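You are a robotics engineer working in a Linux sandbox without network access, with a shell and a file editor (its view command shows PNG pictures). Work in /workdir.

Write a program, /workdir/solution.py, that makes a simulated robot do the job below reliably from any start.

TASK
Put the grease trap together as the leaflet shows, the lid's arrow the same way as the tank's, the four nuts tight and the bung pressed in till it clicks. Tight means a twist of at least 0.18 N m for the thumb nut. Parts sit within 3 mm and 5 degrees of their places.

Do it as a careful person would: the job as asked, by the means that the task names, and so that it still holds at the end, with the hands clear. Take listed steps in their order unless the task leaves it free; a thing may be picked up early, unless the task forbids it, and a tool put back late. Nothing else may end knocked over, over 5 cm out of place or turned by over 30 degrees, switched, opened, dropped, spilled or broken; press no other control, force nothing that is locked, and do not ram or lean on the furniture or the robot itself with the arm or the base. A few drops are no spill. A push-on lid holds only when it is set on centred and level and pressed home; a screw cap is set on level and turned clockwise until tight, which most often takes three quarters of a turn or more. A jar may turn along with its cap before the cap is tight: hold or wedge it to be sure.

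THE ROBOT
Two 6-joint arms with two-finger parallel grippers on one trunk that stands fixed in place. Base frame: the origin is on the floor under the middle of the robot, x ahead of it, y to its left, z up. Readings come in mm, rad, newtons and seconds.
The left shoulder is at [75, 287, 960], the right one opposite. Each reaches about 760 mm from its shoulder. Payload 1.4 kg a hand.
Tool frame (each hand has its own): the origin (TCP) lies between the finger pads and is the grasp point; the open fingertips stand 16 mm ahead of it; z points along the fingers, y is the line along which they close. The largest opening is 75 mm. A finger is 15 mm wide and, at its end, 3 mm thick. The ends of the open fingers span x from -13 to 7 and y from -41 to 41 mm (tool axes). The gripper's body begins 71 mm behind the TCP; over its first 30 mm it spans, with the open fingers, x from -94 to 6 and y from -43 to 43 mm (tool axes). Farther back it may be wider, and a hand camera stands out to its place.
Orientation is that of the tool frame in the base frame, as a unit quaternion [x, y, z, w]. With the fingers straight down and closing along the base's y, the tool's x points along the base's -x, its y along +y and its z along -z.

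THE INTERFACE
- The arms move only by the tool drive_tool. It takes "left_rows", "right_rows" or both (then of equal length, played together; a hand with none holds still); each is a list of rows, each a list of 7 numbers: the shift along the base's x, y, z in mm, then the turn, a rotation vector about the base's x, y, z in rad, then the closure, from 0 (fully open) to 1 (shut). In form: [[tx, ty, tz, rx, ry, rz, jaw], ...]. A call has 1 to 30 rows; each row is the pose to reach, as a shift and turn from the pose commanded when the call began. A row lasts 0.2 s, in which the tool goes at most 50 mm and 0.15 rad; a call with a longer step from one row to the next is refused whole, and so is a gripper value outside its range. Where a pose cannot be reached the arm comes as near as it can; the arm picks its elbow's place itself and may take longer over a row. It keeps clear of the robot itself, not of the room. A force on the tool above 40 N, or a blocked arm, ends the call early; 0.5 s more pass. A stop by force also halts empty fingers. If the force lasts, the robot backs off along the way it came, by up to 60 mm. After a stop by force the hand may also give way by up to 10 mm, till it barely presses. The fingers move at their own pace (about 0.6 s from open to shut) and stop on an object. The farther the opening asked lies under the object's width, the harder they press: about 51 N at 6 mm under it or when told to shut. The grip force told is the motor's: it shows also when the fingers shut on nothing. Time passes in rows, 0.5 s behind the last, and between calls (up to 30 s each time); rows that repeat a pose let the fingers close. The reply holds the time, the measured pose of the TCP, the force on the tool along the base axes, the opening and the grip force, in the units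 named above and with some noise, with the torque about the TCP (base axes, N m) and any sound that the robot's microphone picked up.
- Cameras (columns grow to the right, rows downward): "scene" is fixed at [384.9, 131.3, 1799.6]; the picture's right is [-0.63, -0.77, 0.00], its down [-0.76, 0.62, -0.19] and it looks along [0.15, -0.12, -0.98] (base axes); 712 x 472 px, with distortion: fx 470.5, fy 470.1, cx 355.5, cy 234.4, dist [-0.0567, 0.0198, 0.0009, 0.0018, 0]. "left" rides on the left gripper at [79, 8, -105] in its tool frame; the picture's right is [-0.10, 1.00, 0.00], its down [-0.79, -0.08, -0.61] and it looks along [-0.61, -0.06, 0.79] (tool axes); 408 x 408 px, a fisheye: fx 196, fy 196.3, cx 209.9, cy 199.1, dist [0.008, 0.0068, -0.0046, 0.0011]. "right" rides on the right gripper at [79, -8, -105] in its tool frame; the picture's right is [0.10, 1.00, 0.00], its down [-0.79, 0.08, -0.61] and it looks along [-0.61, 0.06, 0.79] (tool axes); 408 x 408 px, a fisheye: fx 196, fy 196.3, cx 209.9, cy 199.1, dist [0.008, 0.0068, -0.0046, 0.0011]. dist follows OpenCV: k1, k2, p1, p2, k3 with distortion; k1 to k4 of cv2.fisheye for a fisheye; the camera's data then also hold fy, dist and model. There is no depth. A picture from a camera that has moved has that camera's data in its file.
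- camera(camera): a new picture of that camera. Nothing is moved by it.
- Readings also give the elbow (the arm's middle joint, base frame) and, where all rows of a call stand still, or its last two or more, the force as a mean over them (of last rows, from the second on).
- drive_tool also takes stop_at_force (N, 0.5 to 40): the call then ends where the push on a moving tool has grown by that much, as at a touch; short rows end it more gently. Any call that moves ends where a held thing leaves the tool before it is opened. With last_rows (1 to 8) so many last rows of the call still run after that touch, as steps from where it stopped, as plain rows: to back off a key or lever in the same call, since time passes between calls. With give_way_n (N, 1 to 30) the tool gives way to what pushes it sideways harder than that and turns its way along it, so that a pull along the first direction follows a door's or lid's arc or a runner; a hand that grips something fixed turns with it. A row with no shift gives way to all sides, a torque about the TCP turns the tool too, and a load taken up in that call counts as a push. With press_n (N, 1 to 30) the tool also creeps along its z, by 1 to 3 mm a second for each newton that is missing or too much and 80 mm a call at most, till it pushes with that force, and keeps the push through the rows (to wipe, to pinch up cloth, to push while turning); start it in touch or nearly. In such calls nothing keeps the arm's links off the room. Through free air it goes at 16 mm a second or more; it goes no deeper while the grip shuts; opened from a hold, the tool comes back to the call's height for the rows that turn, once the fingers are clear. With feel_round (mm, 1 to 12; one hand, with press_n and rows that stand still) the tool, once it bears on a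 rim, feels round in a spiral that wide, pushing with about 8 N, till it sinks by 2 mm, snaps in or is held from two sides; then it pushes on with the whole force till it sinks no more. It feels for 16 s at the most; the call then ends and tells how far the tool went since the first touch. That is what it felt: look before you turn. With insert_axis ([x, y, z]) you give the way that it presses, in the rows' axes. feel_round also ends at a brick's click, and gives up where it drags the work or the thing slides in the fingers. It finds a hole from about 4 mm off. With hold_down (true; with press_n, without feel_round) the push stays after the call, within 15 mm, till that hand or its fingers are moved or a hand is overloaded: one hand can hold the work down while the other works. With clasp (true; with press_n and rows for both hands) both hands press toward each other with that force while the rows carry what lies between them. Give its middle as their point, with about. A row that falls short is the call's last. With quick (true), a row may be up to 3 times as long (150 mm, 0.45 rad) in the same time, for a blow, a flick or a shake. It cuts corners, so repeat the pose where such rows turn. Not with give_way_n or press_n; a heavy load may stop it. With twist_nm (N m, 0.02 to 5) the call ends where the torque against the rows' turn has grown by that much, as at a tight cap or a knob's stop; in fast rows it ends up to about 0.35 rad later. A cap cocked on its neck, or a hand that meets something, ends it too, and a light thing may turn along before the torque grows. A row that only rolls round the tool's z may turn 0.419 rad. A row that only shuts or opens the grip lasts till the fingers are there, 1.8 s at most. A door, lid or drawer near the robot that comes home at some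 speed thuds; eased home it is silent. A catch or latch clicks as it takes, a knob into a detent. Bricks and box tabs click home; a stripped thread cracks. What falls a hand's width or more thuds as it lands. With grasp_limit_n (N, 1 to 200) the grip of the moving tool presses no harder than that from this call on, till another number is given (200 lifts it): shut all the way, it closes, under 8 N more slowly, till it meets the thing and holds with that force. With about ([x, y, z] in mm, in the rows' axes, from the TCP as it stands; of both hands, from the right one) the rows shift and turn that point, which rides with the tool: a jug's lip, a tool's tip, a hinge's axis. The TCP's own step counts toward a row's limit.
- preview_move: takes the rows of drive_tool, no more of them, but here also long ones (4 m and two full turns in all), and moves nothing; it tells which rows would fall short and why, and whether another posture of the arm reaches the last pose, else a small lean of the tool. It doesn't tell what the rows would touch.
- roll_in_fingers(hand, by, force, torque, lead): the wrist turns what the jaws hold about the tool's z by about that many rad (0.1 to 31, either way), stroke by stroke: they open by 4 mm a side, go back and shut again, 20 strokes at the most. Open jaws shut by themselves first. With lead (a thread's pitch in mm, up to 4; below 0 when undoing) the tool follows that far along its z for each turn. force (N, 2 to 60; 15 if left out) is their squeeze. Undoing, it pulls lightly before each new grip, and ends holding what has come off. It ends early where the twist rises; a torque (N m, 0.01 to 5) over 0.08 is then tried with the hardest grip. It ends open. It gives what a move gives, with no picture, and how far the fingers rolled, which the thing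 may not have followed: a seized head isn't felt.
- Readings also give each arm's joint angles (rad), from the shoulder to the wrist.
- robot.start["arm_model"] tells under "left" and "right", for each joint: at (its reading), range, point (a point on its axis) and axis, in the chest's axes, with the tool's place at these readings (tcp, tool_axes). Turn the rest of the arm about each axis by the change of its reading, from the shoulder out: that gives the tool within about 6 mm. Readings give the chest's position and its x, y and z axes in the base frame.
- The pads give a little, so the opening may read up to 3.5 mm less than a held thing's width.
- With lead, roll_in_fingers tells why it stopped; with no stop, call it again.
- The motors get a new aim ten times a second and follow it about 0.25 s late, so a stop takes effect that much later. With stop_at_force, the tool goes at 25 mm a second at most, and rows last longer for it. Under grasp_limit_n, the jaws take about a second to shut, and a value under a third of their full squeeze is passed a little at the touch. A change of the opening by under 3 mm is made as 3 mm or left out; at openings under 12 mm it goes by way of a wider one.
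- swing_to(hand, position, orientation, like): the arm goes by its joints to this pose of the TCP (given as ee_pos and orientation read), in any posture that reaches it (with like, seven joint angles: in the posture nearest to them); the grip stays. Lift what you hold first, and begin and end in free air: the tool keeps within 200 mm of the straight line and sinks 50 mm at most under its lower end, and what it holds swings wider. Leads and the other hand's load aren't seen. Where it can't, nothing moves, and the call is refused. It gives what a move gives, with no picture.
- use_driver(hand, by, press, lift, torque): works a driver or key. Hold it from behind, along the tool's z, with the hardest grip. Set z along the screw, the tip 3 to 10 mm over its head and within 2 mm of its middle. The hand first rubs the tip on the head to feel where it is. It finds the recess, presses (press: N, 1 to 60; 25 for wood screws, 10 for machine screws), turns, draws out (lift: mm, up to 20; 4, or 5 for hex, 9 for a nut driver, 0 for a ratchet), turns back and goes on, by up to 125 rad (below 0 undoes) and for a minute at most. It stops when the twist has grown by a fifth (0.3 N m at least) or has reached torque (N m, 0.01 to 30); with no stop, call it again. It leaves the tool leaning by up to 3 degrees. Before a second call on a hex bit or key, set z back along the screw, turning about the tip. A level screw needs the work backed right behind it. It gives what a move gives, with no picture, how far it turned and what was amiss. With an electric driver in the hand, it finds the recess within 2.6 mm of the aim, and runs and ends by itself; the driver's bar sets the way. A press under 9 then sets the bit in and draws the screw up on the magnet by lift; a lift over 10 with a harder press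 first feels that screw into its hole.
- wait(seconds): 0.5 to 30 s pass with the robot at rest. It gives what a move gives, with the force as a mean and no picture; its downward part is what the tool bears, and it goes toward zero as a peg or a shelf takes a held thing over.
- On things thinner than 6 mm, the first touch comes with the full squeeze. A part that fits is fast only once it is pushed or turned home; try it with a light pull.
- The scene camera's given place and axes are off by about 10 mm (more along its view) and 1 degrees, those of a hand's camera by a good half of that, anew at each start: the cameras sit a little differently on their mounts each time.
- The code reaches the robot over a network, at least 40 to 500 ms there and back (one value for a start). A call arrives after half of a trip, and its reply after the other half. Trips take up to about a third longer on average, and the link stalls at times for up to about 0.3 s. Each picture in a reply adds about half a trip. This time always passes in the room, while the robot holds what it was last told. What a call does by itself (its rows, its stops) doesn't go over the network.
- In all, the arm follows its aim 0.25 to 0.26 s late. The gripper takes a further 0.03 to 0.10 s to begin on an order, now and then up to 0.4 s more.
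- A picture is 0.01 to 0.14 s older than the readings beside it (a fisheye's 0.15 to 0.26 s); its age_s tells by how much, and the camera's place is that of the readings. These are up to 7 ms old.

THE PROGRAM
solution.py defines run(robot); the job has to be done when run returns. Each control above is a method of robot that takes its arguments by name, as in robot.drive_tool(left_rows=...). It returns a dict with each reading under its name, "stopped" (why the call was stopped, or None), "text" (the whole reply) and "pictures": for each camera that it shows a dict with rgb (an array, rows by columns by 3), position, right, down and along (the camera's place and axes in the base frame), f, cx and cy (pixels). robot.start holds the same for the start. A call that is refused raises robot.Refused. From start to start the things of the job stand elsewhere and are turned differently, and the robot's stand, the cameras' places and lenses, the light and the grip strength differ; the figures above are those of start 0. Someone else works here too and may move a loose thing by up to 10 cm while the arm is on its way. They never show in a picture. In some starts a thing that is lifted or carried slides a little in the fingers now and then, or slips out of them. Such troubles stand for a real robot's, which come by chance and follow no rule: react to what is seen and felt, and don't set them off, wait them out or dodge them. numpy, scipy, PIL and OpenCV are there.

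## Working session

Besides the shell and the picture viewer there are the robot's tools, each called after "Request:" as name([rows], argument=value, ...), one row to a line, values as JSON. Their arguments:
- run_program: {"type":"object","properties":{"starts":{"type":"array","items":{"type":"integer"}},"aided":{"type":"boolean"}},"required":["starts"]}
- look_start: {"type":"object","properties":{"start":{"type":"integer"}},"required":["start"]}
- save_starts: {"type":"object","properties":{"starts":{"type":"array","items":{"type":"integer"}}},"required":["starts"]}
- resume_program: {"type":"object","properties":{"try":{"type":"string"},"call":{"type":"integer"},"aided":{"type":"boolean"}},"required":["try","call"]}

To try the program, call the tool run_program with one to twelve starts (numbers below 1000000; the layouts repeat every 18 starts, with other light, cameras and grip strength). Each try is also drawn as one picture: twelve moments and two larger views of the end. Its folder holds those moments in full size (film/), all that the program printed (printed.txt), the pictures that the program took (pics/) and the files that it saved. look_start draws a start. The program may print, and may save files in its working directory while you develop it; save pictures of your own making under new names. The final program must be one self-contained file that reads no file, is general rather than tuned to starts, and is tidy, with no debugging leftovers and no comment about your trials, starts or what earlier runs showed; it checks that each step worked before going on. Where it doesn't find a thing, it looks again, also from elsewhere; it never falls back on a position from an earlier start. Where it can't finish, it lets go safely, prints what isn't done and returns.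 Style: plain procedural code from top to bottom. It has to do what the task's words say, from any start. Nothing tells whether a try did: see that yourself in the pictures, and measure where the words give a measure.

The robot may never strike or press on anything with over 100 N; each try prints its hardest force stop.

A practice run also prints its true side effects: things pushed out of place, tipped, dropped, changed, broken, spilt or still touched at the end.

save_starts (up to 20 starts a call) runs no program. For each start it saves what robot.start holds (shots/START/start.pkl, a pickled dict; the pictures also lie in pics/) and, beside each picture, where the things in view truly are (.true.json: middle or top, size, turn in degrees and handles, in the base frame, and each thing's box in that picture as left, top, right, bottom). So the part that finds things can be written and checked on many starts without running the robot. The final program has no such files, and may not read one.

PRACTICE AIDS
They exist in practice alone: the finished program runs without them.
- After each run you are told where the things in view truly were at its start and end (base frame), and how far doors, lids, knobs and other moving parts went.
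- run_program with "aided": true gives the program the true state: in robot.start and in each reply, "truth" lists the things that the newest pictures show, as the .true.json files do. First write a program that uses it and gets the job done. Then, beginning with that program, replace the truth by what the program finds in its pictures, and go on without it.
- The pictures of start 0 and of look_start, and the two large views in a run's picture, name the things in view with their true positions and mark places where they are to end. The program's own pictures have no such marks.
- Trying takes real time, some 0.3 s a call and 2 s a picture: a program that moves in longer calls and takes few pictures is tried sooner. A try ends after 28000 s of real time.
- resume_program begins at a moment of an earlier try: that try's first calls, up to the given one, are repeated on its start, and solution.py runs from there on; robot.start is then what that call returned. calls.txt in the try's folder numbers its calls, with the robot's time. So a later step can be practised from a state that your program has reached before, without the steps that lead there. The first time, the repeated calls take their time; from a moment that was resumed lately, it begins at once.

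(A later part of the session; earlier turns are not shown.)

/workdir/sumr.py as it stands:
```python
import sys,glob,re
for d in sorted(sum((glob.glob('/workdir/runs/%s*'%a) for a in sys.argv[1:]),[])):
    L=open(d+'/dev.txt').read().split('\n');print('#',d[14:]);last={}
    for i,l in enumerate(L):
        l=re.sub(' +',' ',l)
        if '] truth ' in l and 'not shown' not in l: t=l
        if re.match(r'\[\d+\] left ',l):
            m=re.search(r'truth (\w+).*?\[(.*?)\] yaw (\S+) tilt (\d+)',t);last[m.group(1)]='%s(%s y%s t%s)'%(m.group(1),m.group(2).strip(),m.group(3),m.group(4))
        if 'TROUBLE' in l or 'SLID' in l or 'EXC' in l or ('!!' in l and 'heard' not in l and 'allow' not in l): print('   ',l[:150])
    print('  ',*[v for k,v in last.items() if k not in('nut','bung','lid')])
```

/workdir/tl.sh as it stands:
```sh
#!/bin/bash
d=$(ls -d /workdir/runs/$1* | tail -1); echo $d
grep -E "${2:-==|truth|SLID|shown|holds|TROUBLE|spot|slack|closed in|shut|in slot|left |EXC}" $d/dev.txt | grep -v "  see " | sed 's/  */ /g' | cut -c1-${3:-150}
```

Request:
run_program(starts=[253,254,255,256,257,258,259,260,261,262,263,264], aided=true)

```text
start 253: the program ran to its end; ended at 1752 s after 977 calls; force stops 0; side effects: none; picture: runs/088_start253/film.png
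truly, at the start (base frame, mm): grease trap tank middle [463.0, 373.0, 818.0], turned -46.0 degrees; perforated screen middle [682.0, 182.0, 797.0], turned -46.0 degrees; arched baffle middle [613.0, 254.0, 798.0], turned -46.0 degrees; low weir middle [648.0, 218.0, 788.0], turned -46.0 degrees; crumb strainer middle [529.0, 137.0, 798.0], turned 44.0 degrees; outlet pipe middle [606.0, 59.0, 792.0], turned -46.0 degrees; trap lid middle [250.0, 531.0, 768.0], turned 44.0 degrees; thumb nut middle [270.0, 360.0, 761.0], turned -46.0 degrees; thumb nut middle [312.0, 317.0, 761.0], turned -46.0 degrees; thumb nut middle [354.0, 274.0, 761.0], turned -46.0 degrees; thumb nut middle [396.0, 231.0, 761.0], turned -46.0 degrees; inspection bung middle [438.0, 188.0, 765.0], turned -46.0 degrees; white parts board middle [433.0, 344.0, 754.0], turned -46.0 degrees
truly, at the end (base frame, mm): grease trap tank middle [462.0, 373.0, 818.0], turned -46.0 degrees; trap lid middle [462.0, 372.0, 881.0], turned -46.0 degrees; thumb nut middle [484.0, 244.0, 880.0], turned -106.0 degrees; thumb nut middle [334.0, 399.0, 880.0], turned -48.0 degrees; thumb nut middle [591.0, 347.0, 880.0], turned -49.0 degrees; thumb nut middle [440.0, 502.0, 880.0], turned -79.0 degrees; inspection bung middle [518.0, 315.0, 877.0], turned -91.0 degrees; white parts board middle [432.0, 344.0, 754.0], turned -46.0 degrees; tart middle [200.0, 741.0, 754.0], turned -168.0 degrees
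screen: the screen does not sit in its place
screen: the screen does not sit in its place
nut 4: tightened with 0.32 N m
nut 3: tightened with 0.36 N m
nut 1: tightened with 0.54 N m
nut 2: tightened with 0.56 N m
The grease trap is put together.

start 254: the program ran to its end; ended at 1476 s after 773 calls; force stops 0; side effects: none; picture: runs/088_start254/film.png
truly, at the start (base frame, mm): grease trap tank middle [470.0, 382.0, 818.0], turned -41.0 degrees; perforated screen middle [703.0, 208.0, 797.0], turned -41.0 degrees; arched baffle middle [628.0, 275.0, 798.0], turned -41.0 degrees; low weir middle [666.0, 241.0, 788.0], turned -41.0 degrees; crumb strainer middle [554.0, 152.0, 798.0], turned 49.0 degrees; outlet pipe middle [637.0, 79.0, 792.0], turned -41.0 degrees; trap lid middle [246.0, 524.0, 768.0], turned 49.0 degrees; thumb nut middle [279.0, 354.0, 761.0], turned -41.0 degrees; thumb nut middle [324.0, 315.0, 761.0], turned -41.0 degrees; thumb nut middle [369.0, 275.0, 761.0], turned -41.0 degrees; thumb nut middle [414.0, 235.0, 761.0], turned -41.0 degrees; inspection bung middle [459.0, 196.0, 765.0], turned -41.0 degrees; white parts board middle [442.0, 351.0, 754.0], turned -41.0 degrees; grease trap leaflet middle [545.0, 650.0, 873.0], turned -48.0 degrees
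truly, at the end (base frame, mm): grease trap tank middle [470.0, 382.0, 818.0], turned -42.0 degrees; trap lid middle [470.0, 382.0, 881.0], turned -41.0 degrees; thumb nut middle [340.0, 398.0, 880.0], turned -37.0 degrees; thumb nut middle [501.0, 255.0, 880.0], turned -63.0 degrees; thumb nut middle [600.0, 366.0, 880.0], turned -66.0 degrees; thumb nut middle [438.0, 509.0, 880.0], turned -24.0 degrees; inspection bung middle [530.0, 329.0, 877.0], turned -11.0 degrees; white parts board middle [442.0, 350.0, 754.0], turned -41.0 degrees; grease trap leaflet middle [545.0, 650.0, 873.0], turned -48.0 degrees; tart middle [200.0, 741.0, 754.0], turned -168.0 degrees
nut 4: tightened with 0.57 N m
nut 3: tightened with 0.54 N m
nut 2: tightened with 0.59 N m
nut 1: tightened with 0.53 N m
The grease trap is put together.

start 255: the program ran to its end; ended at 1427 s after 853 calls; force stops 0; side effects: none; picture: runs/088_start255/film.png
truly, at the start (base frame, mm): grease trap tank middle [480.0, 370.0, 818.0], turned -51.0 degrees; perforated screen middle [682.0, 161.0, 797.0], turned -51.0 degrees; arched baffle middle [619.0, 238.0, 798.0], turned -51.0 degrees; low weir middle [651.0, 200.0, 788.0], turned -51.0 degrees; crumb strainer middle [526.0, 129.0, 798.0], turned 39.0 degrees; outlet pipe middle [596.0, 44.0, 792.0], turned -51.0 degrees; trap lid middle [281.0, 545.0, 768.0], turned 39.0 degrees; thumb nut middle [287.0, 373.0, 761.0], turned -51.0 degrees; thumb nut middle [325.0, 327.0, 761.0], turned -51.0 degrees; thumb nut middle [363.0, 280.0, 761.0], turned -51.0 degrees; thumb nut middle [401.0, 234.0, 761.0], turned -51.0 degrees; inspection bung middle [439.0, 188.0, 765.0], turned -51.0 degrees; white parts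 board middle [447.0, 343.0, 754.0], turned -51.0 degrees
truly, at the end (base frame, mm): grease trap tank middle [479.0, 370.0, 818.0], turned -51.0 degrees; trap lid middle [480.0, 370.0, 881.0], turned -51.0 degrees; thumb nut middle [354.0, 406.0, 880.0], turned -36.0 degrees; thumb nut middle [490.0, 239.0, 880.0], turned -127.0 degrees; thumb nut middle [605.0, 333.0, 880.0], turned -112.0 degrees; thumb nut middle [468.0, 500.0, 880.0], turned -28.0 degrees; inspection bung middle [530.0, 308.0, 877.0], turned -21.0 degrees; white parts board middle [447.0, 343.0, 754.0], turned -51.0 degrees; tart middle [200.0, 741.0, 754.0], turned -168.0 degrees
centring the strainer: the strainer stands aside of its place
lid: the left arm was stopped: stopped in row 3 (left hand): the held thing left the tool; the commanded pose is now the measured one
nut 4: tightened with 0.59 N m
nut 3: tightened with 0.51 N m
nut 2: tightened with 0.55 N m
nut 1: tightened with 0.42 N m
The grease trap is put together.

start 256: the program ran to its end; ended at 1418 s after 792 calls; force stops 0; side effects: none; picture: runs/088_start256/film.png
truly, at the start (base frame, mm): grease trap tank middle [446.0, 362.0, 818.0], turned -46.0 degrees; perforated screen middle [665.0, 171.0, 797.0], turned -46.0 degrees; arched baffle middle [595.0, 243.0, 798.0], turned -46.0 degrees; low weir middle [630.0, 207.0, 788.0], turned -46.0 degrees; crumb strainer middle [511.0, 127.0, 798.0], turned 44.0 degrees; outlet pipe middle [588.0, 48.0, 792.0], turned -46.0 degrees; trap lid middle [233.0, 521.0, 768.0], turned 44.0 degrees; thumb nut middle [253.0, 350.0, 761.0], turned -46.0 degrees; thumb nut middle [295.0, 307.0, 761.0], turned -46.0 degrees; thumb nut middle [337.0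, 264.0, 761.0], turned -46.0 degrees; thumb nut middle [378.0, 221.0, 761.0], turned -46.0 degrees; inspection bung middle [420.0, 177.0, 765.0], turned -46.0 degrees; white parts board middle [415.0, 333.0, 754.0], turned -46.0 degrees
truly, at the end (base frame, mm): grease trap tank middle [445.0, 362.0, 818.0], turned -46.0 degrees; trap lid middle [446.0, 362.0, 881.0], turned -46.0 degrees; thumb nut middle [317.0, 389.0, 880.0], turned -20.0 degrees; thumb nut middle [467.0, 233.0, 880.0], turned -63.0 degrees; thumb nut middle [573.0, 336.0, 880.0], turned -50.0 degrees; thumb nut middle [423.0, 491.0, 880.0], turned -19.0 degrees; inspection bung middle [502.0, 305.0, 877.0], turned 74.0 degrees; white parts board middle [415.0, 333.0, 754.0], turned -46.0 degrees; tart middle [200.0, 741.0, 754.0], turned -168.0 degrees
nut 4: tightened with 0.46 N m
nut 3: tightened with 0.43 N m
nut 2: tightened with 0.27 N m
nut 1: tightened with 0.62 N m
The grease trap is put together.

start 257: the program ran to its end; ended at 1995 s after 1052 calls; force stops 0; side effects: none; picture: runs/088_start257/film.png
truly, at the start (base frame, mm): grease trap tank middle [561.0, -44.0, 818.0], turned -90.0 degrees; perforated screen middle [585.0, -334.0, 797.0], turned -90.0 degrees; arched baffle middle [585.0, -234.0, 798.0], turned -90.0 degrees; low weir middle [585.0, -284.0, 788.0], turned -90.0 degrees; crumb strainer middle [444.0, -259.0, 798.0], turned 0.0 degrees; outlet pipe middle [444.0, -369.0, 792.0], turned -90.0 degrees; trap lid middle [519.0, 218.0, 768.0], turned 0.0 degrees; thumb nut middle [414.0, 81.0, 761.0], turned -90.0 degrees; thumb nut middle [414.0, 21.0, 761.0], turned -90.0 degrees; thumb nut middle [414.0, -39.0, 761.0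], turned -90.0 degrees; thumb nut middle [414.0, -99.0, 761.0], turned -90.0 degrees; inspection bung middle [414.0, -159.0, 765.0], turned -90.0 degrees; white parts board middle [519.0, -44.0, 754.0], turned -90.0 degrees
truly, at the end (base frame, mm): grease trap tank middle [547.0, -52.0, 818.0], turned -85.0 degrees; trap lid middle [548.0, -53.0, 881.0], turned -85.0 degrees; thumb nut middle [630.0, -153.0, 880.0], turned -106.0 degrees; thumb nut middle [464.0, 49.0, 880.0], turned -111.0 degrees; thumb nut middle [483.0, -166.0, 880.0], turned -127.0 degrees; thumb nut middle [612.0, 62.0, 880.0], turned -151.0 degrees; inspection bung middle [555.0, -132.0, 877.0], turned -85.0 degrees
nut 4: tightened with 0.45 N m
nut 1: tightened with 0.56 N m
nut 3: tightened with 0.50 N m
nut 2: tightened with 0.58 N m
The grease trap is put together.

start 258: the program ran to its end; ended at 1540 s after 988 calls; force stops 0; side effects: none; picture: runs/088_start258/film.png
truly, at the start (base frame, mm): grease trap tank middle [584.0, -67.0, 818.0], turned -95.0 degrees; perforated screen middle [583.0, -358.0, 797.0], turned -95.0 degrees; arched baffle middle [592.0, -258.0, 798.0], turned -95.0 degrees; low weir middle [588.0, -308.0, 788.0], turned -95.0 degrees; crumb strainer middle [449.0, -271.0, 798.0], turned -5.0 degrees; outlet pipe middle [440.0, -381.0, 792.0], turned -95.0 degrees; trap lid middle [564.0, 198.0, 768.0], turned -5.0 degrees; thumb nut middle [448.0, 70.0, 761.0], turned -95.0 degrees; thumb nut middle [443.0, 10.0, 761.0], turned -95.0 degrees; thumb nut middle [438.0, -50.0, 761.0], turned -95.0 degrees; thumb nut middle [433.0, -109.0, 761.0], turned -95.0 degrees; inspection bung middle [428.0, -169.0, 765.0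], turned -95.0 degrees; white parts board middle [542.0, -63.0, 754.0], turned -95.0 degrees
truly, at the end (base frame, mm): grease trap tank middle [586.0, -39.0, 818.0], turned -99.0 degrees; trap lid middle [587.0, -40.0, 881.0], turned -99.0 degrees; thumb nut middle [530.0, 79.0, 880.0], turned -144.0 degrees; thumb nut middle [497.0, -134.0, 880.0], turned 158.0 degrees; thumb nut middle [643.0, -157.0, 880.0], turned -131.0 degrees; thumb nut middle [676.0, 57.0, 880.0], turned 154.0 degrees; inspection bung middle [575.0, -119.0, 877.0], turned -99.0 degrees
nut 4: tightened with 0.42 N m
nut 3: tightened with 0.53 N m
nut 2: tightened with 0.55 N m
nut 1: tightened with 0.58 N m
The grease trap is put together.

start 259: the program ran to its end; ended at 1356 s after 789 calls; force stops 0; side effects: none; picture: runs/088_start259/film.png
truly, at the start (base frame, mm): grease trap tank middle [451.0, 395.0, 818.0], turned -43.0 degrees; perforated screen middle [679.0, 215.0, 797.0], turned -43.0 degrees; arched baffle middle [606.0, 283.0, 798.0], turned -43.0 degrees; low weir middle [643.0, 249.0, 788.0], turned -43.0 degrees; crumb strainer middle [528.0, 163.0, 798.0], turned 47.0 degrees; outlet pipe middle [609.0, 88.0, 792.0], turned -43.0 degrees; trap lid middle [230.0, 543.0, 768.0], turned 47.0 degrees; thumb nut middle [259.0, 372.0, 761.0], turned -43.0 degrees; thumb nut middle [303.0, 332.0, 761.0], turned -43.0 degrees; thumb nut middle [347.0, 291.0, 761.0], turned -43.0 degrees; thumb nut middle [391.0, 250.0, 761.0], turned -43.0 degrees; inspection bung middle [435.0, 209.0, 765.0], turned -43.0 degrees; white parts board middle [422.0, 364.0, 754.0], turned -43.0 degrees
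truly, at the end (base frame, mm): grease trap tank middle [450.0, 395.0, 818.0], turned -43.0 degrees; trap lid middle [451.0, 395.0, 881.0], turned -43.0 degrees; thumb nut middle [321.0, 415.0, 880.0], turned 4.0 degrees; thumb nut middle [478.0, 267.0, 880.0], turned -50.0 degrees; thumb nut middle [579.0, 375.0, 880.0], turned -43.0 degrees; thumb nut middle [422.0, 523.0, 880.0], turned -33.0 degrees; inspection bung middle [509.0, 340.0, 877.0], turned 77.0 degrees; white parts board middle [422.0, 364.0, 754.0], turned -43.0 degrees; tart middle [200.0, 741.0, 754.0], turned -168.0 degrees
nut 4: tightened with 0.49 N m
nut 3: tightened with 0.30 N m
nut 2: tightened with 0.46 N m
nut 1: tightened with 0.45 N m
The grease trap is put together.

start 260: the program ran to its end; ended at 1466 s after 889 calls; force stops 0; side effects: none; picture: runs/088_start260/film.png
truly, at the start (base frame, mm): grease trap tank middle [491.0, 412.0, 818.0], turned -50.0 degrees; perforated screen middle [698.0, 207.0, 797.0], turned -50.0 degrees; arched baffle middle [633.0, 283.0, 798.0], turned -50.0 degrees; low weir middle [665.0, 245.0, 788.0], turned -50.0 degrees; crumb strainer middle [542.0, 173.0, 798.0], turned 40.0 degrees; outlet pipe middle [613.0, 89.0, 792.0], turned -50.0 degrees; trap lid middle [289.0, 584.0, 768.0], turned 40.0 degrees; thumb nut middle [298.0, 412.0, 761.0], turned -50.0 degrees; thumb nut middle [337.0, 366.0, 761.0], turned -50.0 degrees; thumb nut middle [376.0, 321.0, 761.0], turned -50.0 degrees; thumb nut middle [415.0, 275.0, 761.0], turned -50.0 degrees; inspection bung middle [454.0, 229.0, 765.0], turned -50.0 degrees; white parts board middle [459.0, 385.0, 754.0], turned -50.0 degrees
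truly, at the end (base frame, mm): grease trap tank middle [491.0, 412.0, 818.0], turned -50.0 degrees; trap lid middle [491.0, 411.0, 881.0], turned -50.0 degrees; thumb nut middle [365.0, 447.0, 880.0], turned 176.0 degrees; thumb nut middle [504.0, 282.0, 880.0], turned -147.0 degrees; thumb nut middle [617.0, 377.0, 880.0], turned -99.0 degrees; thumb nut middle [478.0, 542.0, 880.0], turned -24.0 degrees; inspection bung middle [542.0, 350.0, 877.0], turned -5.0 degrees; white parts board middle [459.0, 385.0, 754.0], turned -50.0 degrees
nut 4: tightened with 0.63 N m
nut 3: tightened with 0.47 N m
nut 2: tightened with 0.52 N m
nut 1: tightened with 0.63 N m
The grease trap is put together.

start 261: the program ran to its end; ended at 1543 s after 1066 calls; force stops 0; side effects: none; picture: runs/088_start261/film.png
truly, at the start (base frame, mm): grease trap tank middle [569.0, -61.0, 818.0], turned -93.0 degrees; perforated screen middle [579.0, -352.0, 797.0], turned -93.0 degrees; arched baffle middle [584.0, -252.0, 798.0], turned -93.0 degrees; low weir middle [581.0, -302.0, 788.0], turned -93.0 degrees; crumb strainer middle [442.0, -270.0, 798.0], turned -3.0 degrees; outlet pipe middle [436.0, -380.0, 792.0], turned -93.0 degrees; trap lid middle [541.0, 202.0, 768.0], turned -3.0 degrees; thumb nut middle [429.0, 71.0, 761.0], turned -93.0 degrees; thumb nut middle [426.0, 11.0, 761.0], turned -93.0 degrees; thumb nut middle [423.0, -49.0, 761.0], turned -93.0 degrees; thumb nut middle [420.0, -109.0, 761.0], turned -93.0 degrees; inspection bung middle [417.0, -169.0, 765.0], turned -93.0 degrees; white parts board middle [527.0, -59.0, 754.0], turned -93.0 degrees
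truly, at the end (base frame, mm): grease trap tank middle [569.0, -40.0, 818.0], turned -94.0 degrees; trap lid middle [570.0, -40.0, 881.0], turned -94.0 degrees; thumb nut middle [503.0, 73.0, 880.0], turned -146.0 degrees; thumb nut middle [488.0, -142.0, 880.0], turned 153.0 degrees; thumb nut middle [635.0, -153.0, 880.0], turned 179.0 degrees; thumb nut middle [651.0, 63.0, 880.0], turned 159.0 degrees; inspection bung middle [564.0, -120.0, 877.0], turned -79.0 degrees
screen: the screen had shifted in the fingers
nut 4: tightened with 0.53 N m
nut 3: tightened with 0.46 N m
nut 2: tightened with 0.57 N m
nut 1: tightened with 0.53 N m
The grease trap is put together.

start 262: the program ran to its end; ended at 1377 s after 804 calls; force stops 0; side effects: none; picture: runs/088_start262/film.png
truly, at the start (base frame, mm): grease trap tank middle [462.0, 369.0, 818.0], turned -41.0 degrees; perforated screen middle [698.0, 198.0, 797.0], turned -41.0 degrees; arched baffle middle [622.0, 263.0, 798.0], turned -41.0 degrees; low weir middle [660.0, 231.0, 788.0], turned -41.0 degrees; crumb strainer middle [549.0, 140.0, 798.0], turned 49.0 degrees; outlet pipe middle [633.0, 69.0, 792.0], turned -41.0 degrees; trap lid middle [236.0, 508.0, 768.0], turned 49.0 degrees; thumb nut middle [272.0, 339.0, 761.0], turned -41.0 degrees; thumb nut middle [317.0, 300.0, 761.0], turned -41.0 degrees; thumb nut middle [363.0, 261.0, 761.0], turned -41.0 degrees; thumb nut middle [408.0, 222.0, 761.0], turned -41.0 degrees; inspection bung middle [454.0, 182.0, 765.0], turned -41.0 degrees; white parts board middle [435.0, 337.0, 754.0], turned -41.0 degrees
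truly, at the end (base frame, mm): grease trap tank middle [462.0, 369.0, 818.0], turned -41.0 degrees; trap lid middle [462.0, 368.0, 881.0], turned -41.0 degrees; thumb nut middle [332.0, 383.0, 880.0], turned -12.0 degrees; thumb nut middle [496.0, 242.0, 880.0], turned -116.0 degrees; thumb nut middle [429.0, 495.0, 880.0], turned 2.0 degrees; thumb nut middle [592.0, 354.0, 880.0], turned -55.0 degrees; inspection bung middle [522.0, 316.0, 877.0], turned -100.0 degrees; white parts board middle [435.0, 337.0, 754.0], turned -41.0 degrees; grease trap leaflet middle [599.0, 611.0, 873.0], turned -38.0 degrees
centring the strainer: the strainer stands aside of its place
nut 3: tightened with 0.44 N m
nut 4: tightened with 0.42 N m
nut 2: tightened with 0.35 N m
nut 1: tightened with 0.48 N m
The grease trap is put together.

start 263: the program ran to its end; ended at 1441 s after 771 calls; force stops 0; side effects: none; picture: runs/088_start263/film.png
truly, at the start (base frame, mm): grease trap tank middle [445.0, -15.0, 818.0], turned -87.0 degrees; perforated screen middle [486.0, -303.0, 797.0], turned -87.0 degrees; arched baffle middle [480.0, -204.0, 798.0], turned -87.0 degrees; low weir middle [483.0, -254.0, 788.0], turned -87.0 degrees; crumb strainer middle [341.0, -237.0, 798.0], turned 3.0 degrees; outlet pipe middle [347.0, -346.0, 792.0], turned -87.0 degrees; trap lid middle [388.0, 244.0, 768.0], turned 3.0 degrees; thumb nut middle [291.0, 101.0, 761.0], turned -87.0 degrees; thumb nut middle [295.0, 41.0, 761.0], turned -87.0 degrees; thumb nut middle [298.0, -19.0, 761.0], turned -87.0 degrees; thumb nut middle [302.0, -79.0, 761.0], turned -87.0 degrees; inspection bung middle [305.0, -139.0, 765.0], turned -87.0 degrees; white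 parts board middle [403.0, -18.0, 754.0], turned -87.0 degrees
truly, at the end (base frame, mm): grease trap tank middle [445.0, -15.0, 818.0], turned -87.0 degrees; trap lid middle [445.0, -16.0, 881.0], turned -87.0 degrees; thumb nut middle [525.0, -119.0, 880.0], turned -175.0 degrees; thumb nut middle [365.0, 88.0, 880.0], turned -90.0 degrees; thumb nut middle [513.0, 97.0, 880.0], turned -68.0 degrees; thumb nut middle [377.0, -127.0, 880.0], turned 165.0 degrees; inspection bung middle [449.0, -96.0, 877.0], turned -72.0 degrees; tart middle [516.0, 433.0, 754.0], turned 147.0 degrees; tart middle [516.0, 516.0, 754.0], turned 90.0 degrees; tart middle [600.0, 432.0, 754.0], turned -99.0 degrees; pizza box left front ear middle [481.0, 664.0, 741.0], turned to -0.0 degrees (shut 90.0, open 0.0); tart middle [600.0, 515.0, 754.0], turned -156.0 degrees; baking tray middle [600.0, 474.0, 744.0], turned 90.0 degrees
truly, parts that move: pizza box left front ear turns from 90 (shut) to 0 (open) degrees: -0 at the start, -0 to -0 on the way, -0 at the end
nut 3: tightened with 0.50 N m
nut 1: tightened with 0.47 N m
nut 4: tightened with 0.46 N m
nut 2: tightened with 0.25 N m
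The grease trap is put together.

start 264: the program ran to its end; ended at 1288 s after 813 calls; force stops 0; side effects: none; picture: runs/088_start264/film.png
truly, at the start (base frame, mm): grease trap tank middle [466.0, 373.0, 818.0], turned -50.0 degrees; perforated screen middle [671.0, 166.0, 797.0], turned -50.0 degrees; arched baffle middle [606.0, 243.0, 798.0], turned -50.0 degrees; low weir middle [638.0, 205.0, 788.0], turned -50.0 degrees; crumb strainer middle [514.0, 133.0, 798.0], turned 40.0 degrees; outlet pipe middle [585.0, 49.0, 792.0], turned -50.0 degrees; trap lid middle [266.0, 547.0, 768.0], turned 40.0 degrees; thumb nut middle [273.0, 375.0, 761.0], turned -50.0 degrees; thumb nut middle [312.0, 329.0, 761.0], turned -50.0 degrees; thumb nut middle [350.0, 283.0, 761.0], turned -50.0 degrees; thumb nut middle [389.0, 237.0, 761.0], turned -50.0 degrees; inspection bung middle [427.0, 191.0, 765.0], turned -50.0 degrees; white parts board middle [434.0, 346.0, 754.0], turned -50.0 degrees
truly, at the end (base frame, mm): grease trap tank middle [465.0, 373.0, 818.0], turned -50.0 degrees; trap lid middle [466.0, 373.0, 881.0], turned -50.0 degrees; thumb nut middle [478.0, 243.0, 880.0], turned -91.0 degrees; thumb nut middle [592.0, 338.0, 880.0], turned -42.0 degrees; thumb nut middle [339.0, 409.0, 880.0], turned -32.0 degrees; thumb nut middle [453.0, 504.0, 880.0], turned -85.0 degrees; inspection bung middle [517.0, 312.0, 877.0], turned -80.0 degrees; white parts board middle [434.0, 346.0, 754.0], turned -50.0 degrees; tart middle [200.0, 741.0, 754.0], turned -168.0 degrees
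nut 4: tightened with 0.56 N m
far right nut: the nut 3 has moved
nut 2: tightened with 0.44 N m
nut 1: tightened with 0.49 N m
nut 3: tightened with 0.64 N m
The grease trap is put together.
```

```bash
cd /workdir; python3 sumr.py 088 | cut -c1-220; ./tl.sh 088_start253 "." 200 | grep -v "load \|guess" | sed -n '1,200p' | grep -n "truth screen\|left \|down\|in slot\|TROUBLE\|==\|plan" | cut -c1-190 | head -70
```

```text
# 088_start253
    [52] TROUBLE screen the screen does not sit in its place
    [76] SLID [-0.1 2.3 -6.2 -0.1 -0.1 0.1]
    [105] TROUBLE screen the screen does not sit in its place
    [133] SLID [-0. -0.5 -5. 0.2 -0.1 0.1]
    [256] SLID [ 1.2 -0.3 1.5 -0.4 -0.9 -0.2]
   screen(-35.3 -0.6 18. y0.00 t0) baffle(9.9 0.2 18. y0.00 t0) weir(55.1 1. 18. y0.00 t0) strainer(-73.5 -1.3 18. y181.00 t0) pipe(83.5 0. 18. y-14.00 t0)
# 088_start254
   screen(-35.5 -0.4 18. y0.00 t0) baffle(9.9 -0.7 18. y0.00 t0) weir(55.2 -1. 18. y0.00 t0) strainer(-71.6 0. 18. y179.00 t0) pipe(84.3 -0.9 18. y-15.00 t0)
# 088_start255
    [26] SLID [-0. -6.2 -4.4 -4.5 -0.1 0.2]
    [173] SLID [ 1.1 -0.4 1.3 -0.5 -0.9 -0.1]
    [211] TROUBLE centring the strainer the strainer stands aside of its place
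    [310] !! stopped in row 3 (left hand): the held thing left the tool; the commanded pose is now the measured one
    [310] TROUBLE lid the left arm was stopped: stopped in row 3 (left hand): the held thing left the tool; the commanded pose is now the measured one
   screen(-34.7 -1.5 18. y0.00 t0) baffle(10. -0.4 18. y0.00 t0) weir(55.4 0.1 18. y0.00 t0) strainer(-73.9 -0.7 18. y181.00 t0) pipe(83.9 0.3 18. y-31.00 t0)
# 088_start256
   screen(-36.1 0.1 18. y0.00 t0) baffle(9.9 0.2 18. y0.00 t0) weir(55.8 1.7 18. y0.00 t0) strainer(-73.6 1.5 18. y180.00 t0) pipe(84.1 0.8 18. y-14.00 t0)
# 088_start257
    [290] SLID [-0.2 0.3 -2.5 0.2 0. -0. ]
   screen(-35.2 -0.3 18. y0.00 t0) baffle(10.2 0.9 18. y0.00 t0) weir(55.3 0.2 18. y0.00 t0) strainer(-73.5 -1.3 18. y0.00 t0) pipe(84.5 0.2 18. y-30.00 t0)
# 088_start258
    [111] SLID [-0. 1.3 -5.1 1.1 -0.2 0.1]
    [301] SLID [-2. -0.1 -5.1 0.1 3.6 -0.3]
   screen(-35.7 -1.2 18. y0.00 t0) baffle(9.5 0.4 18. y0.00 t0) weir(54.7 2. 18. y0.00 t0) strainer(-73.8 0.3 18. y0.00 t0) pipe(83.5 1. 18. y-44.00 t0)
# 088_start259
   screen(-35.4 -1.6 18. y0.00 t0) baffle(9.9 -0.3 18. y0.00 t0) weir(55.2 0.9 18. y0.00 t0) strainer(-72.2 -0.3 18. y180.00 t0) pipe(84.2 0.6 18. y-15.00 t0)
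# 088_start260
   screen(-34.7 -0.9 18. y0.00 t0) baffle(10. -0.5 18. y0.00 t0) weir(55.3 0.6 18. y1.00 t0) strainer(-73.1 -0. 18. y180.00 t0) pipe(84.4 1. 18. y-30.00 t0)
# 088_start261
    [74] SLID [ 0.2 -1. -23.2 -0.3 0.1 0. ]
    [107] TROUBLE screen the screen had shifted in the fingers
   screen(-35.2 -0.5 18. y0.00 t0) baffle(9.5 0.7 18. y1.00 t0) weir(54.8 0.8 18. y1.00 t0) strainer(-74.2 -0. 18. y0.00 t0) pipe(83.9 1.8 18. y-30.00 t0)
# 088_start262
    [206] TROUBLE centring the strainer the strainer stands aside of its place
   screen(-34.8 -1.1 18. y0.00 t0) baffle(10. 0.7 18. y0.00 t0) weir(56. -0.4 18. y1.00 t0) strainer(-73.1 -1.3 18. y180.00 t0) pipe(84.4 0.5 18. y-15.00 t0)
# 088_start263
    [105] SLID [-0. 3.6 -6.7 1.1 -0.2 -0.3]
   screen(-34. 0.8 18. y0.00 t0) baffle(10. -0.5 18. y0.00 t0) weir(55.1 0.1 18. y0.00 t0) strainer(-74.1 -0.1 18. y0.00 t0) pipe(85.1 0.5 18. y105.00 t0)
# 088_start264
    [415] TROUBLE far right nut the nut 3 has moved
    [783] SLID [-0.3 0.1 -2.7 -0. -0. 0. ]
   screen(-34.7 -0.9 18. y0.00 t0) baffle(9.9 0.9 18. y0.00 t0) weir(54.7 -0.2 18. y0.00 t0) strainer(-72.3 -0.7 18. y179.00 t0) pipe(83.7 0.2 18. y-30.00 t0)
2:[0] == done finding the kit t=0 real=10
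4:[0] == done bringing the tank within reach t=0 real=10
5:[0] plan screen -5.76 left lean 0.0 [ 0. -42. 75.] 72.00 take reach/room 33 5.90 short 24 leave reach/room [28, 60] -0.90
6:[4] plan screen -5.90 left lean 0.0 [ 0. -42. 75.] 72.00 take reach/room 31 6.20 short 24 leave reach/room [25, 66] -0.90
7:[11] truth screen [289.5 24.9 0. ] yaw 0.00 tilt 0 | belief [290.9 25.4 -0.2] yaw 0.0 tilt 0.3
11:[18] == round screen t=36 real=72
14:[20] truth screen [289.5 24.9 0. ] yaw 0.00 tilt 0 | belief [289.7 24.1 21.5] yaw -0.3 tilt 1.0
15:[20] == took screen t=40 real=75
16:[28] truth screen [ -2.1 -42.5 157. ] yaw -53.00 tilt 1 | belief [ -0.4 -40.6 158. ] yaw -53.3 tilt 1.2
19:[28] truth screen [ -2.1 -42.5 157. ] yaw -53.00 tilt 1 | belief [ -1.2 -41. 158.2] yaw -53.1 tilt 1.1
21:[32] truth screen [-33.8 -6.2 149. ] yaw 0.00 tilt 9 | belief [-33.9 -4.7 151. ] yaw -0.2 tilt 9.7
22:[34] truth screen [-38.8 -5.6 125. ] yaw 0.00 tilt 9 | belief [-38.3 -5. 126.4] yaw 0.1 tilt 9.4
23:[38] truth screen [-35.3 -3.4 127. ] yaw -1.00 tilt 10 | belief [-35.5 -3.4 128.4] yaw -0.4 tilt 9.9
30:[44] truth screen [-35.3 -0.6 79. ] yaw 0.00 tilt 1 | belief [-35.3 -0.4 80.3] yaw 0.3 tilt 0.1
31:[44] in slot [ 0.1 -60.5 62.5 -0.5 59.5 62.2] F [-0.2 -1. 0.2] T [ 2. 10. 2.] open 2.30 grip 51.90 lag [-5.4 4.8 10.2 -5.4 -7.7 1.1]
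32:[46] truth screen [-35.3 -0.6 38. ] yaw 0.00 tilt 0 | belief [-35.6 -0.4 39.5] yaw 0.3 tilt 0.2
33:[46] down 22 0 [ 0.6 21.5 0. ] F [ 0.2 -1.1 2.1] T [0. 7. 1.] open 2.30 grip 51.60 lag [ 2.4 11.7 7.7 2.7 -4.7 -0.1]
34:[50] truth screen [-34.6 -1.3 18. ] yaw 0.00 tilt 0 | belief [-35. 0. 18.] yaw -0.0 tilt 0.0
35:[50] left False [0. 0. 0.]
36:[52] truth screen [-34.6 -1.3 18. ] yaw 0.00 tilt 0 | belief [-34.9 -0.4 24.6] yaw 0.1 tilt 0.3
37:[52] left True [0.2 6.6 0.3]
38:[52] TROUBLE screen the screen does not sit in its place
39:[52] == trouble screen t=105 real=137
40:[54] plan screen 24.25 left lean 0.0 [ 0. 0. 69.] 16.00 take reach/room 133 9.90 short 0 leave reach/room [135, 84] 8.90
41:[58] truth screen [-34.6 -1.3 18. ] yaw 0.00 tilt 0 | belief [-34.9 -2.1 25.4] yaw -0.3 tilt 0.6
45:[64] == round screen t=125 real=161
48:[66] truth screen [-34.6 -1.3 18. ] yaw 0.00 tilt 0 | belief [-35.8 -1.1 50.3] yaw -0.1 tilt 0.1
49:[66] == took screen t=130 real=164
51:[76] truth screen [ -0.7 -42.4 155. ] yaw -54.00 tilt 1 | belief [ -1.6 -42.9 162.4] yaw -54.0 tilt 0.8
54:[76] truth screen [ -0.7 -42.4 155. ] yaw -54.00 tilt 1 | belief [ 0.1 -41.4 156.2] yaw -53.8 tilt 0.9
56:[80] truth screen [-36. -5.6 149. ] yaw 0.00 tilt 10 | belief [-35.8 -4.2 150.1] yaw -0.1 tilt 9.9
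57:[82] truth screen [-35.3 -4.9 126. ] yaw 0.00 tilt 10 | belief [-35.9 -3.3 127.8] yaw 0.3 tilt 9.8
58:[87] truth screen [-37.4 -4.2 130. ] yaw 0.00 tilt 10 | belief [-36.8 -2.7 131.5] yaw 0.4 tilt 10.5
59:[91] truth screen [-35.3 -4.9 128. ] yaw 0.00 tilt 10 | belief [-34.9 -3.8 129.1] yaw -0.1 tilt 10.3
66:[97] truth screen [-35.3 -0.6 81. ] yaw 0.00 tilt 0 | belief [-35.3 0.5 82. ] yaw -0.1 tilt 0.3
67:[97] in slot [ -0.1 -59.5 63.9 0. 60.5 64. ] F [0.3 0.2 0.5] T [4. 7. 5.] open 2.50 grip 52.00 lag [-1.6 14.2 5.7 0.1 -1.8 -4.7]
68:[99] truth screen [-35.3 -0.6 18. ] yaw 0.00 tilt 0 | belief [-35.3 1.5 19. ] yaw -0.0 tilt 0.4
69:[99] down 0 0 [1.6 1. 0. ] F [ 0.5 -0.3 2.3] T [-3. 18. 10.] open 2.50 grip 52.00 lag [-0.2 14.1 13.6 -8.7 -1.1 -5.1]
70:[103] truth screen [-35.3 -0.6 18. ] yaw 0.00 tilt 0 | belief [-35. 0. 18.] yaw -0.0 tilt 0.0
71:[103] left False [0. 0. 0.]
72:[105] truth screen [-35.3 -0.6 18. ] yaw 0.00 tilt 0 | belief [-35. -0.1 23.5] yaw 0.1 tilt 0.5
73:[105] left True [0.4 5.5 0.5]
74:[105] TROUBLE screen the screen does not sit in its place
75:[105] == trouble screen t=206 real=252
76:[107] plan screen 24.18 left lean 0.0 [ 0. 0. 69.] 16.00 take reach/room 134 9.50 short 0 leave reach/room [136, 85] 8.90
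77:[112] truth screen [-35.3 -0.6 18. ] yaw 0.00 tilt 0 | belief [-34.4 1.3 23.9] yaw -0.4 tilt 1.0
82:[123] == round screen t=234 real=284
85:[125] truth screen [-35.3 -0.6 18. ] yaw 0.00 tilt 0 | belief [-35.6 1.6 47.8] yaw 0.1 tilt 0.2
86:[125] == took screen t=238 real=287
87:[133] truth screen [ -4.2 -43.2 157. ] yaw -54.00 tilt 1 | belief [ -2.3 -41.8 163.2] yaw -53.5 tilt 0.5
90:[133] truth screen [ -4.2 -43.2 157. ] yaw -54.00 tilt 1 | belief [ -2.9 -42.1 158.1] yaw -53.4 tilt 0.4
92:[137] truth screen [-35.3 -4.9 149. ] yaw 0.00 tilt 9 | belief [-35.4 -4.1 150.2] yaw -0.1 tilt 9.6
93:[139] truth screen [-35.3 -4.9 128. ] yaw 0.00 tilt 10 | belief [-35.2 -3. 128.9] yaw 0.1 tilt 10.0
100:[145] truth screen [-34.6 -1.3 81. ] yaw 0.00 tilt 0 | belief [-35.2 0.4 81.7] yaw -0.0 tilt 0.1
101:[145] in slot [ -0.2 -59.5 63.6 -0.1 60.5 63.8] F [2.2 0. 1.1] T [ 7. -3. 2.] open 2.50 grip 52.10 lag [-3.8 13.8 7.8 -2.1 -7.1 -5.9]
102:[147] truth screen [-35.3 -0.6 18. ] yaw 0.00 tilt 0 | belief [-35.4 1.1 18.7] yaw 0.0 tilt 0.3
103:[147] down 0 0 [1.3 0.7 0. ] F [ 1.1 -0.5 1.3] T [ 5. -2. 6.] open 2.50 grip 51.80 lag [-0.3 14.1 10.8 -4.7 -3.7 -4.1]
104:[151] truth screen [-35.3 -0.6 18. ] yaw 0.00 tilt 0 | belief [-36. -0.3 15.9] yaw -0.2 tilt 1.4
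105:[151] left True [ 0.1 -2.1 1.3]
106:[151] == done screen t=301 real=375
107:[151] plan baffle 22.65 left lean 0.0 [ 0. 0. 71.] 32.00 take reach/room 23 10.40 short 0 leave reach/room [168, 118] 14.30
112:[159] == round baffle t=318 real=401
116:[161] == took baffle t=322 real=404
132:[184] in slot [ 0.3 -58.3 65.4 0.2 61.7 66.6] F [ 1.1 -0.4 1.9] T [2. 2. 2.] open 2.10 grip 51.80 lag [-2.3 21. 0.7 8.6 -6.4 -5.1]
134:[186] down 0 0 [1.9 3.4 0. ] F [ 0.1 -1.3 2.2] T [ 6. 7. 11.] open 2.10 grip 52.00 lag [ 0.7 22.3 11.9 -11.5 -1.5 -3.3]
136:[190] left True [0.5 1.7 0.3]
137:[190] == done baffle t=380 real=462
138:[190] plan weir 7.50 left lean -2.5 [ -2.5 -15. 56.9] 36.00 take reach/room 12 4.20 short 0 leave reach/room [164, 119] 4.00
143:[204] == round weir t=405 real=487
147:[206] == took weir t=409 real=491
```

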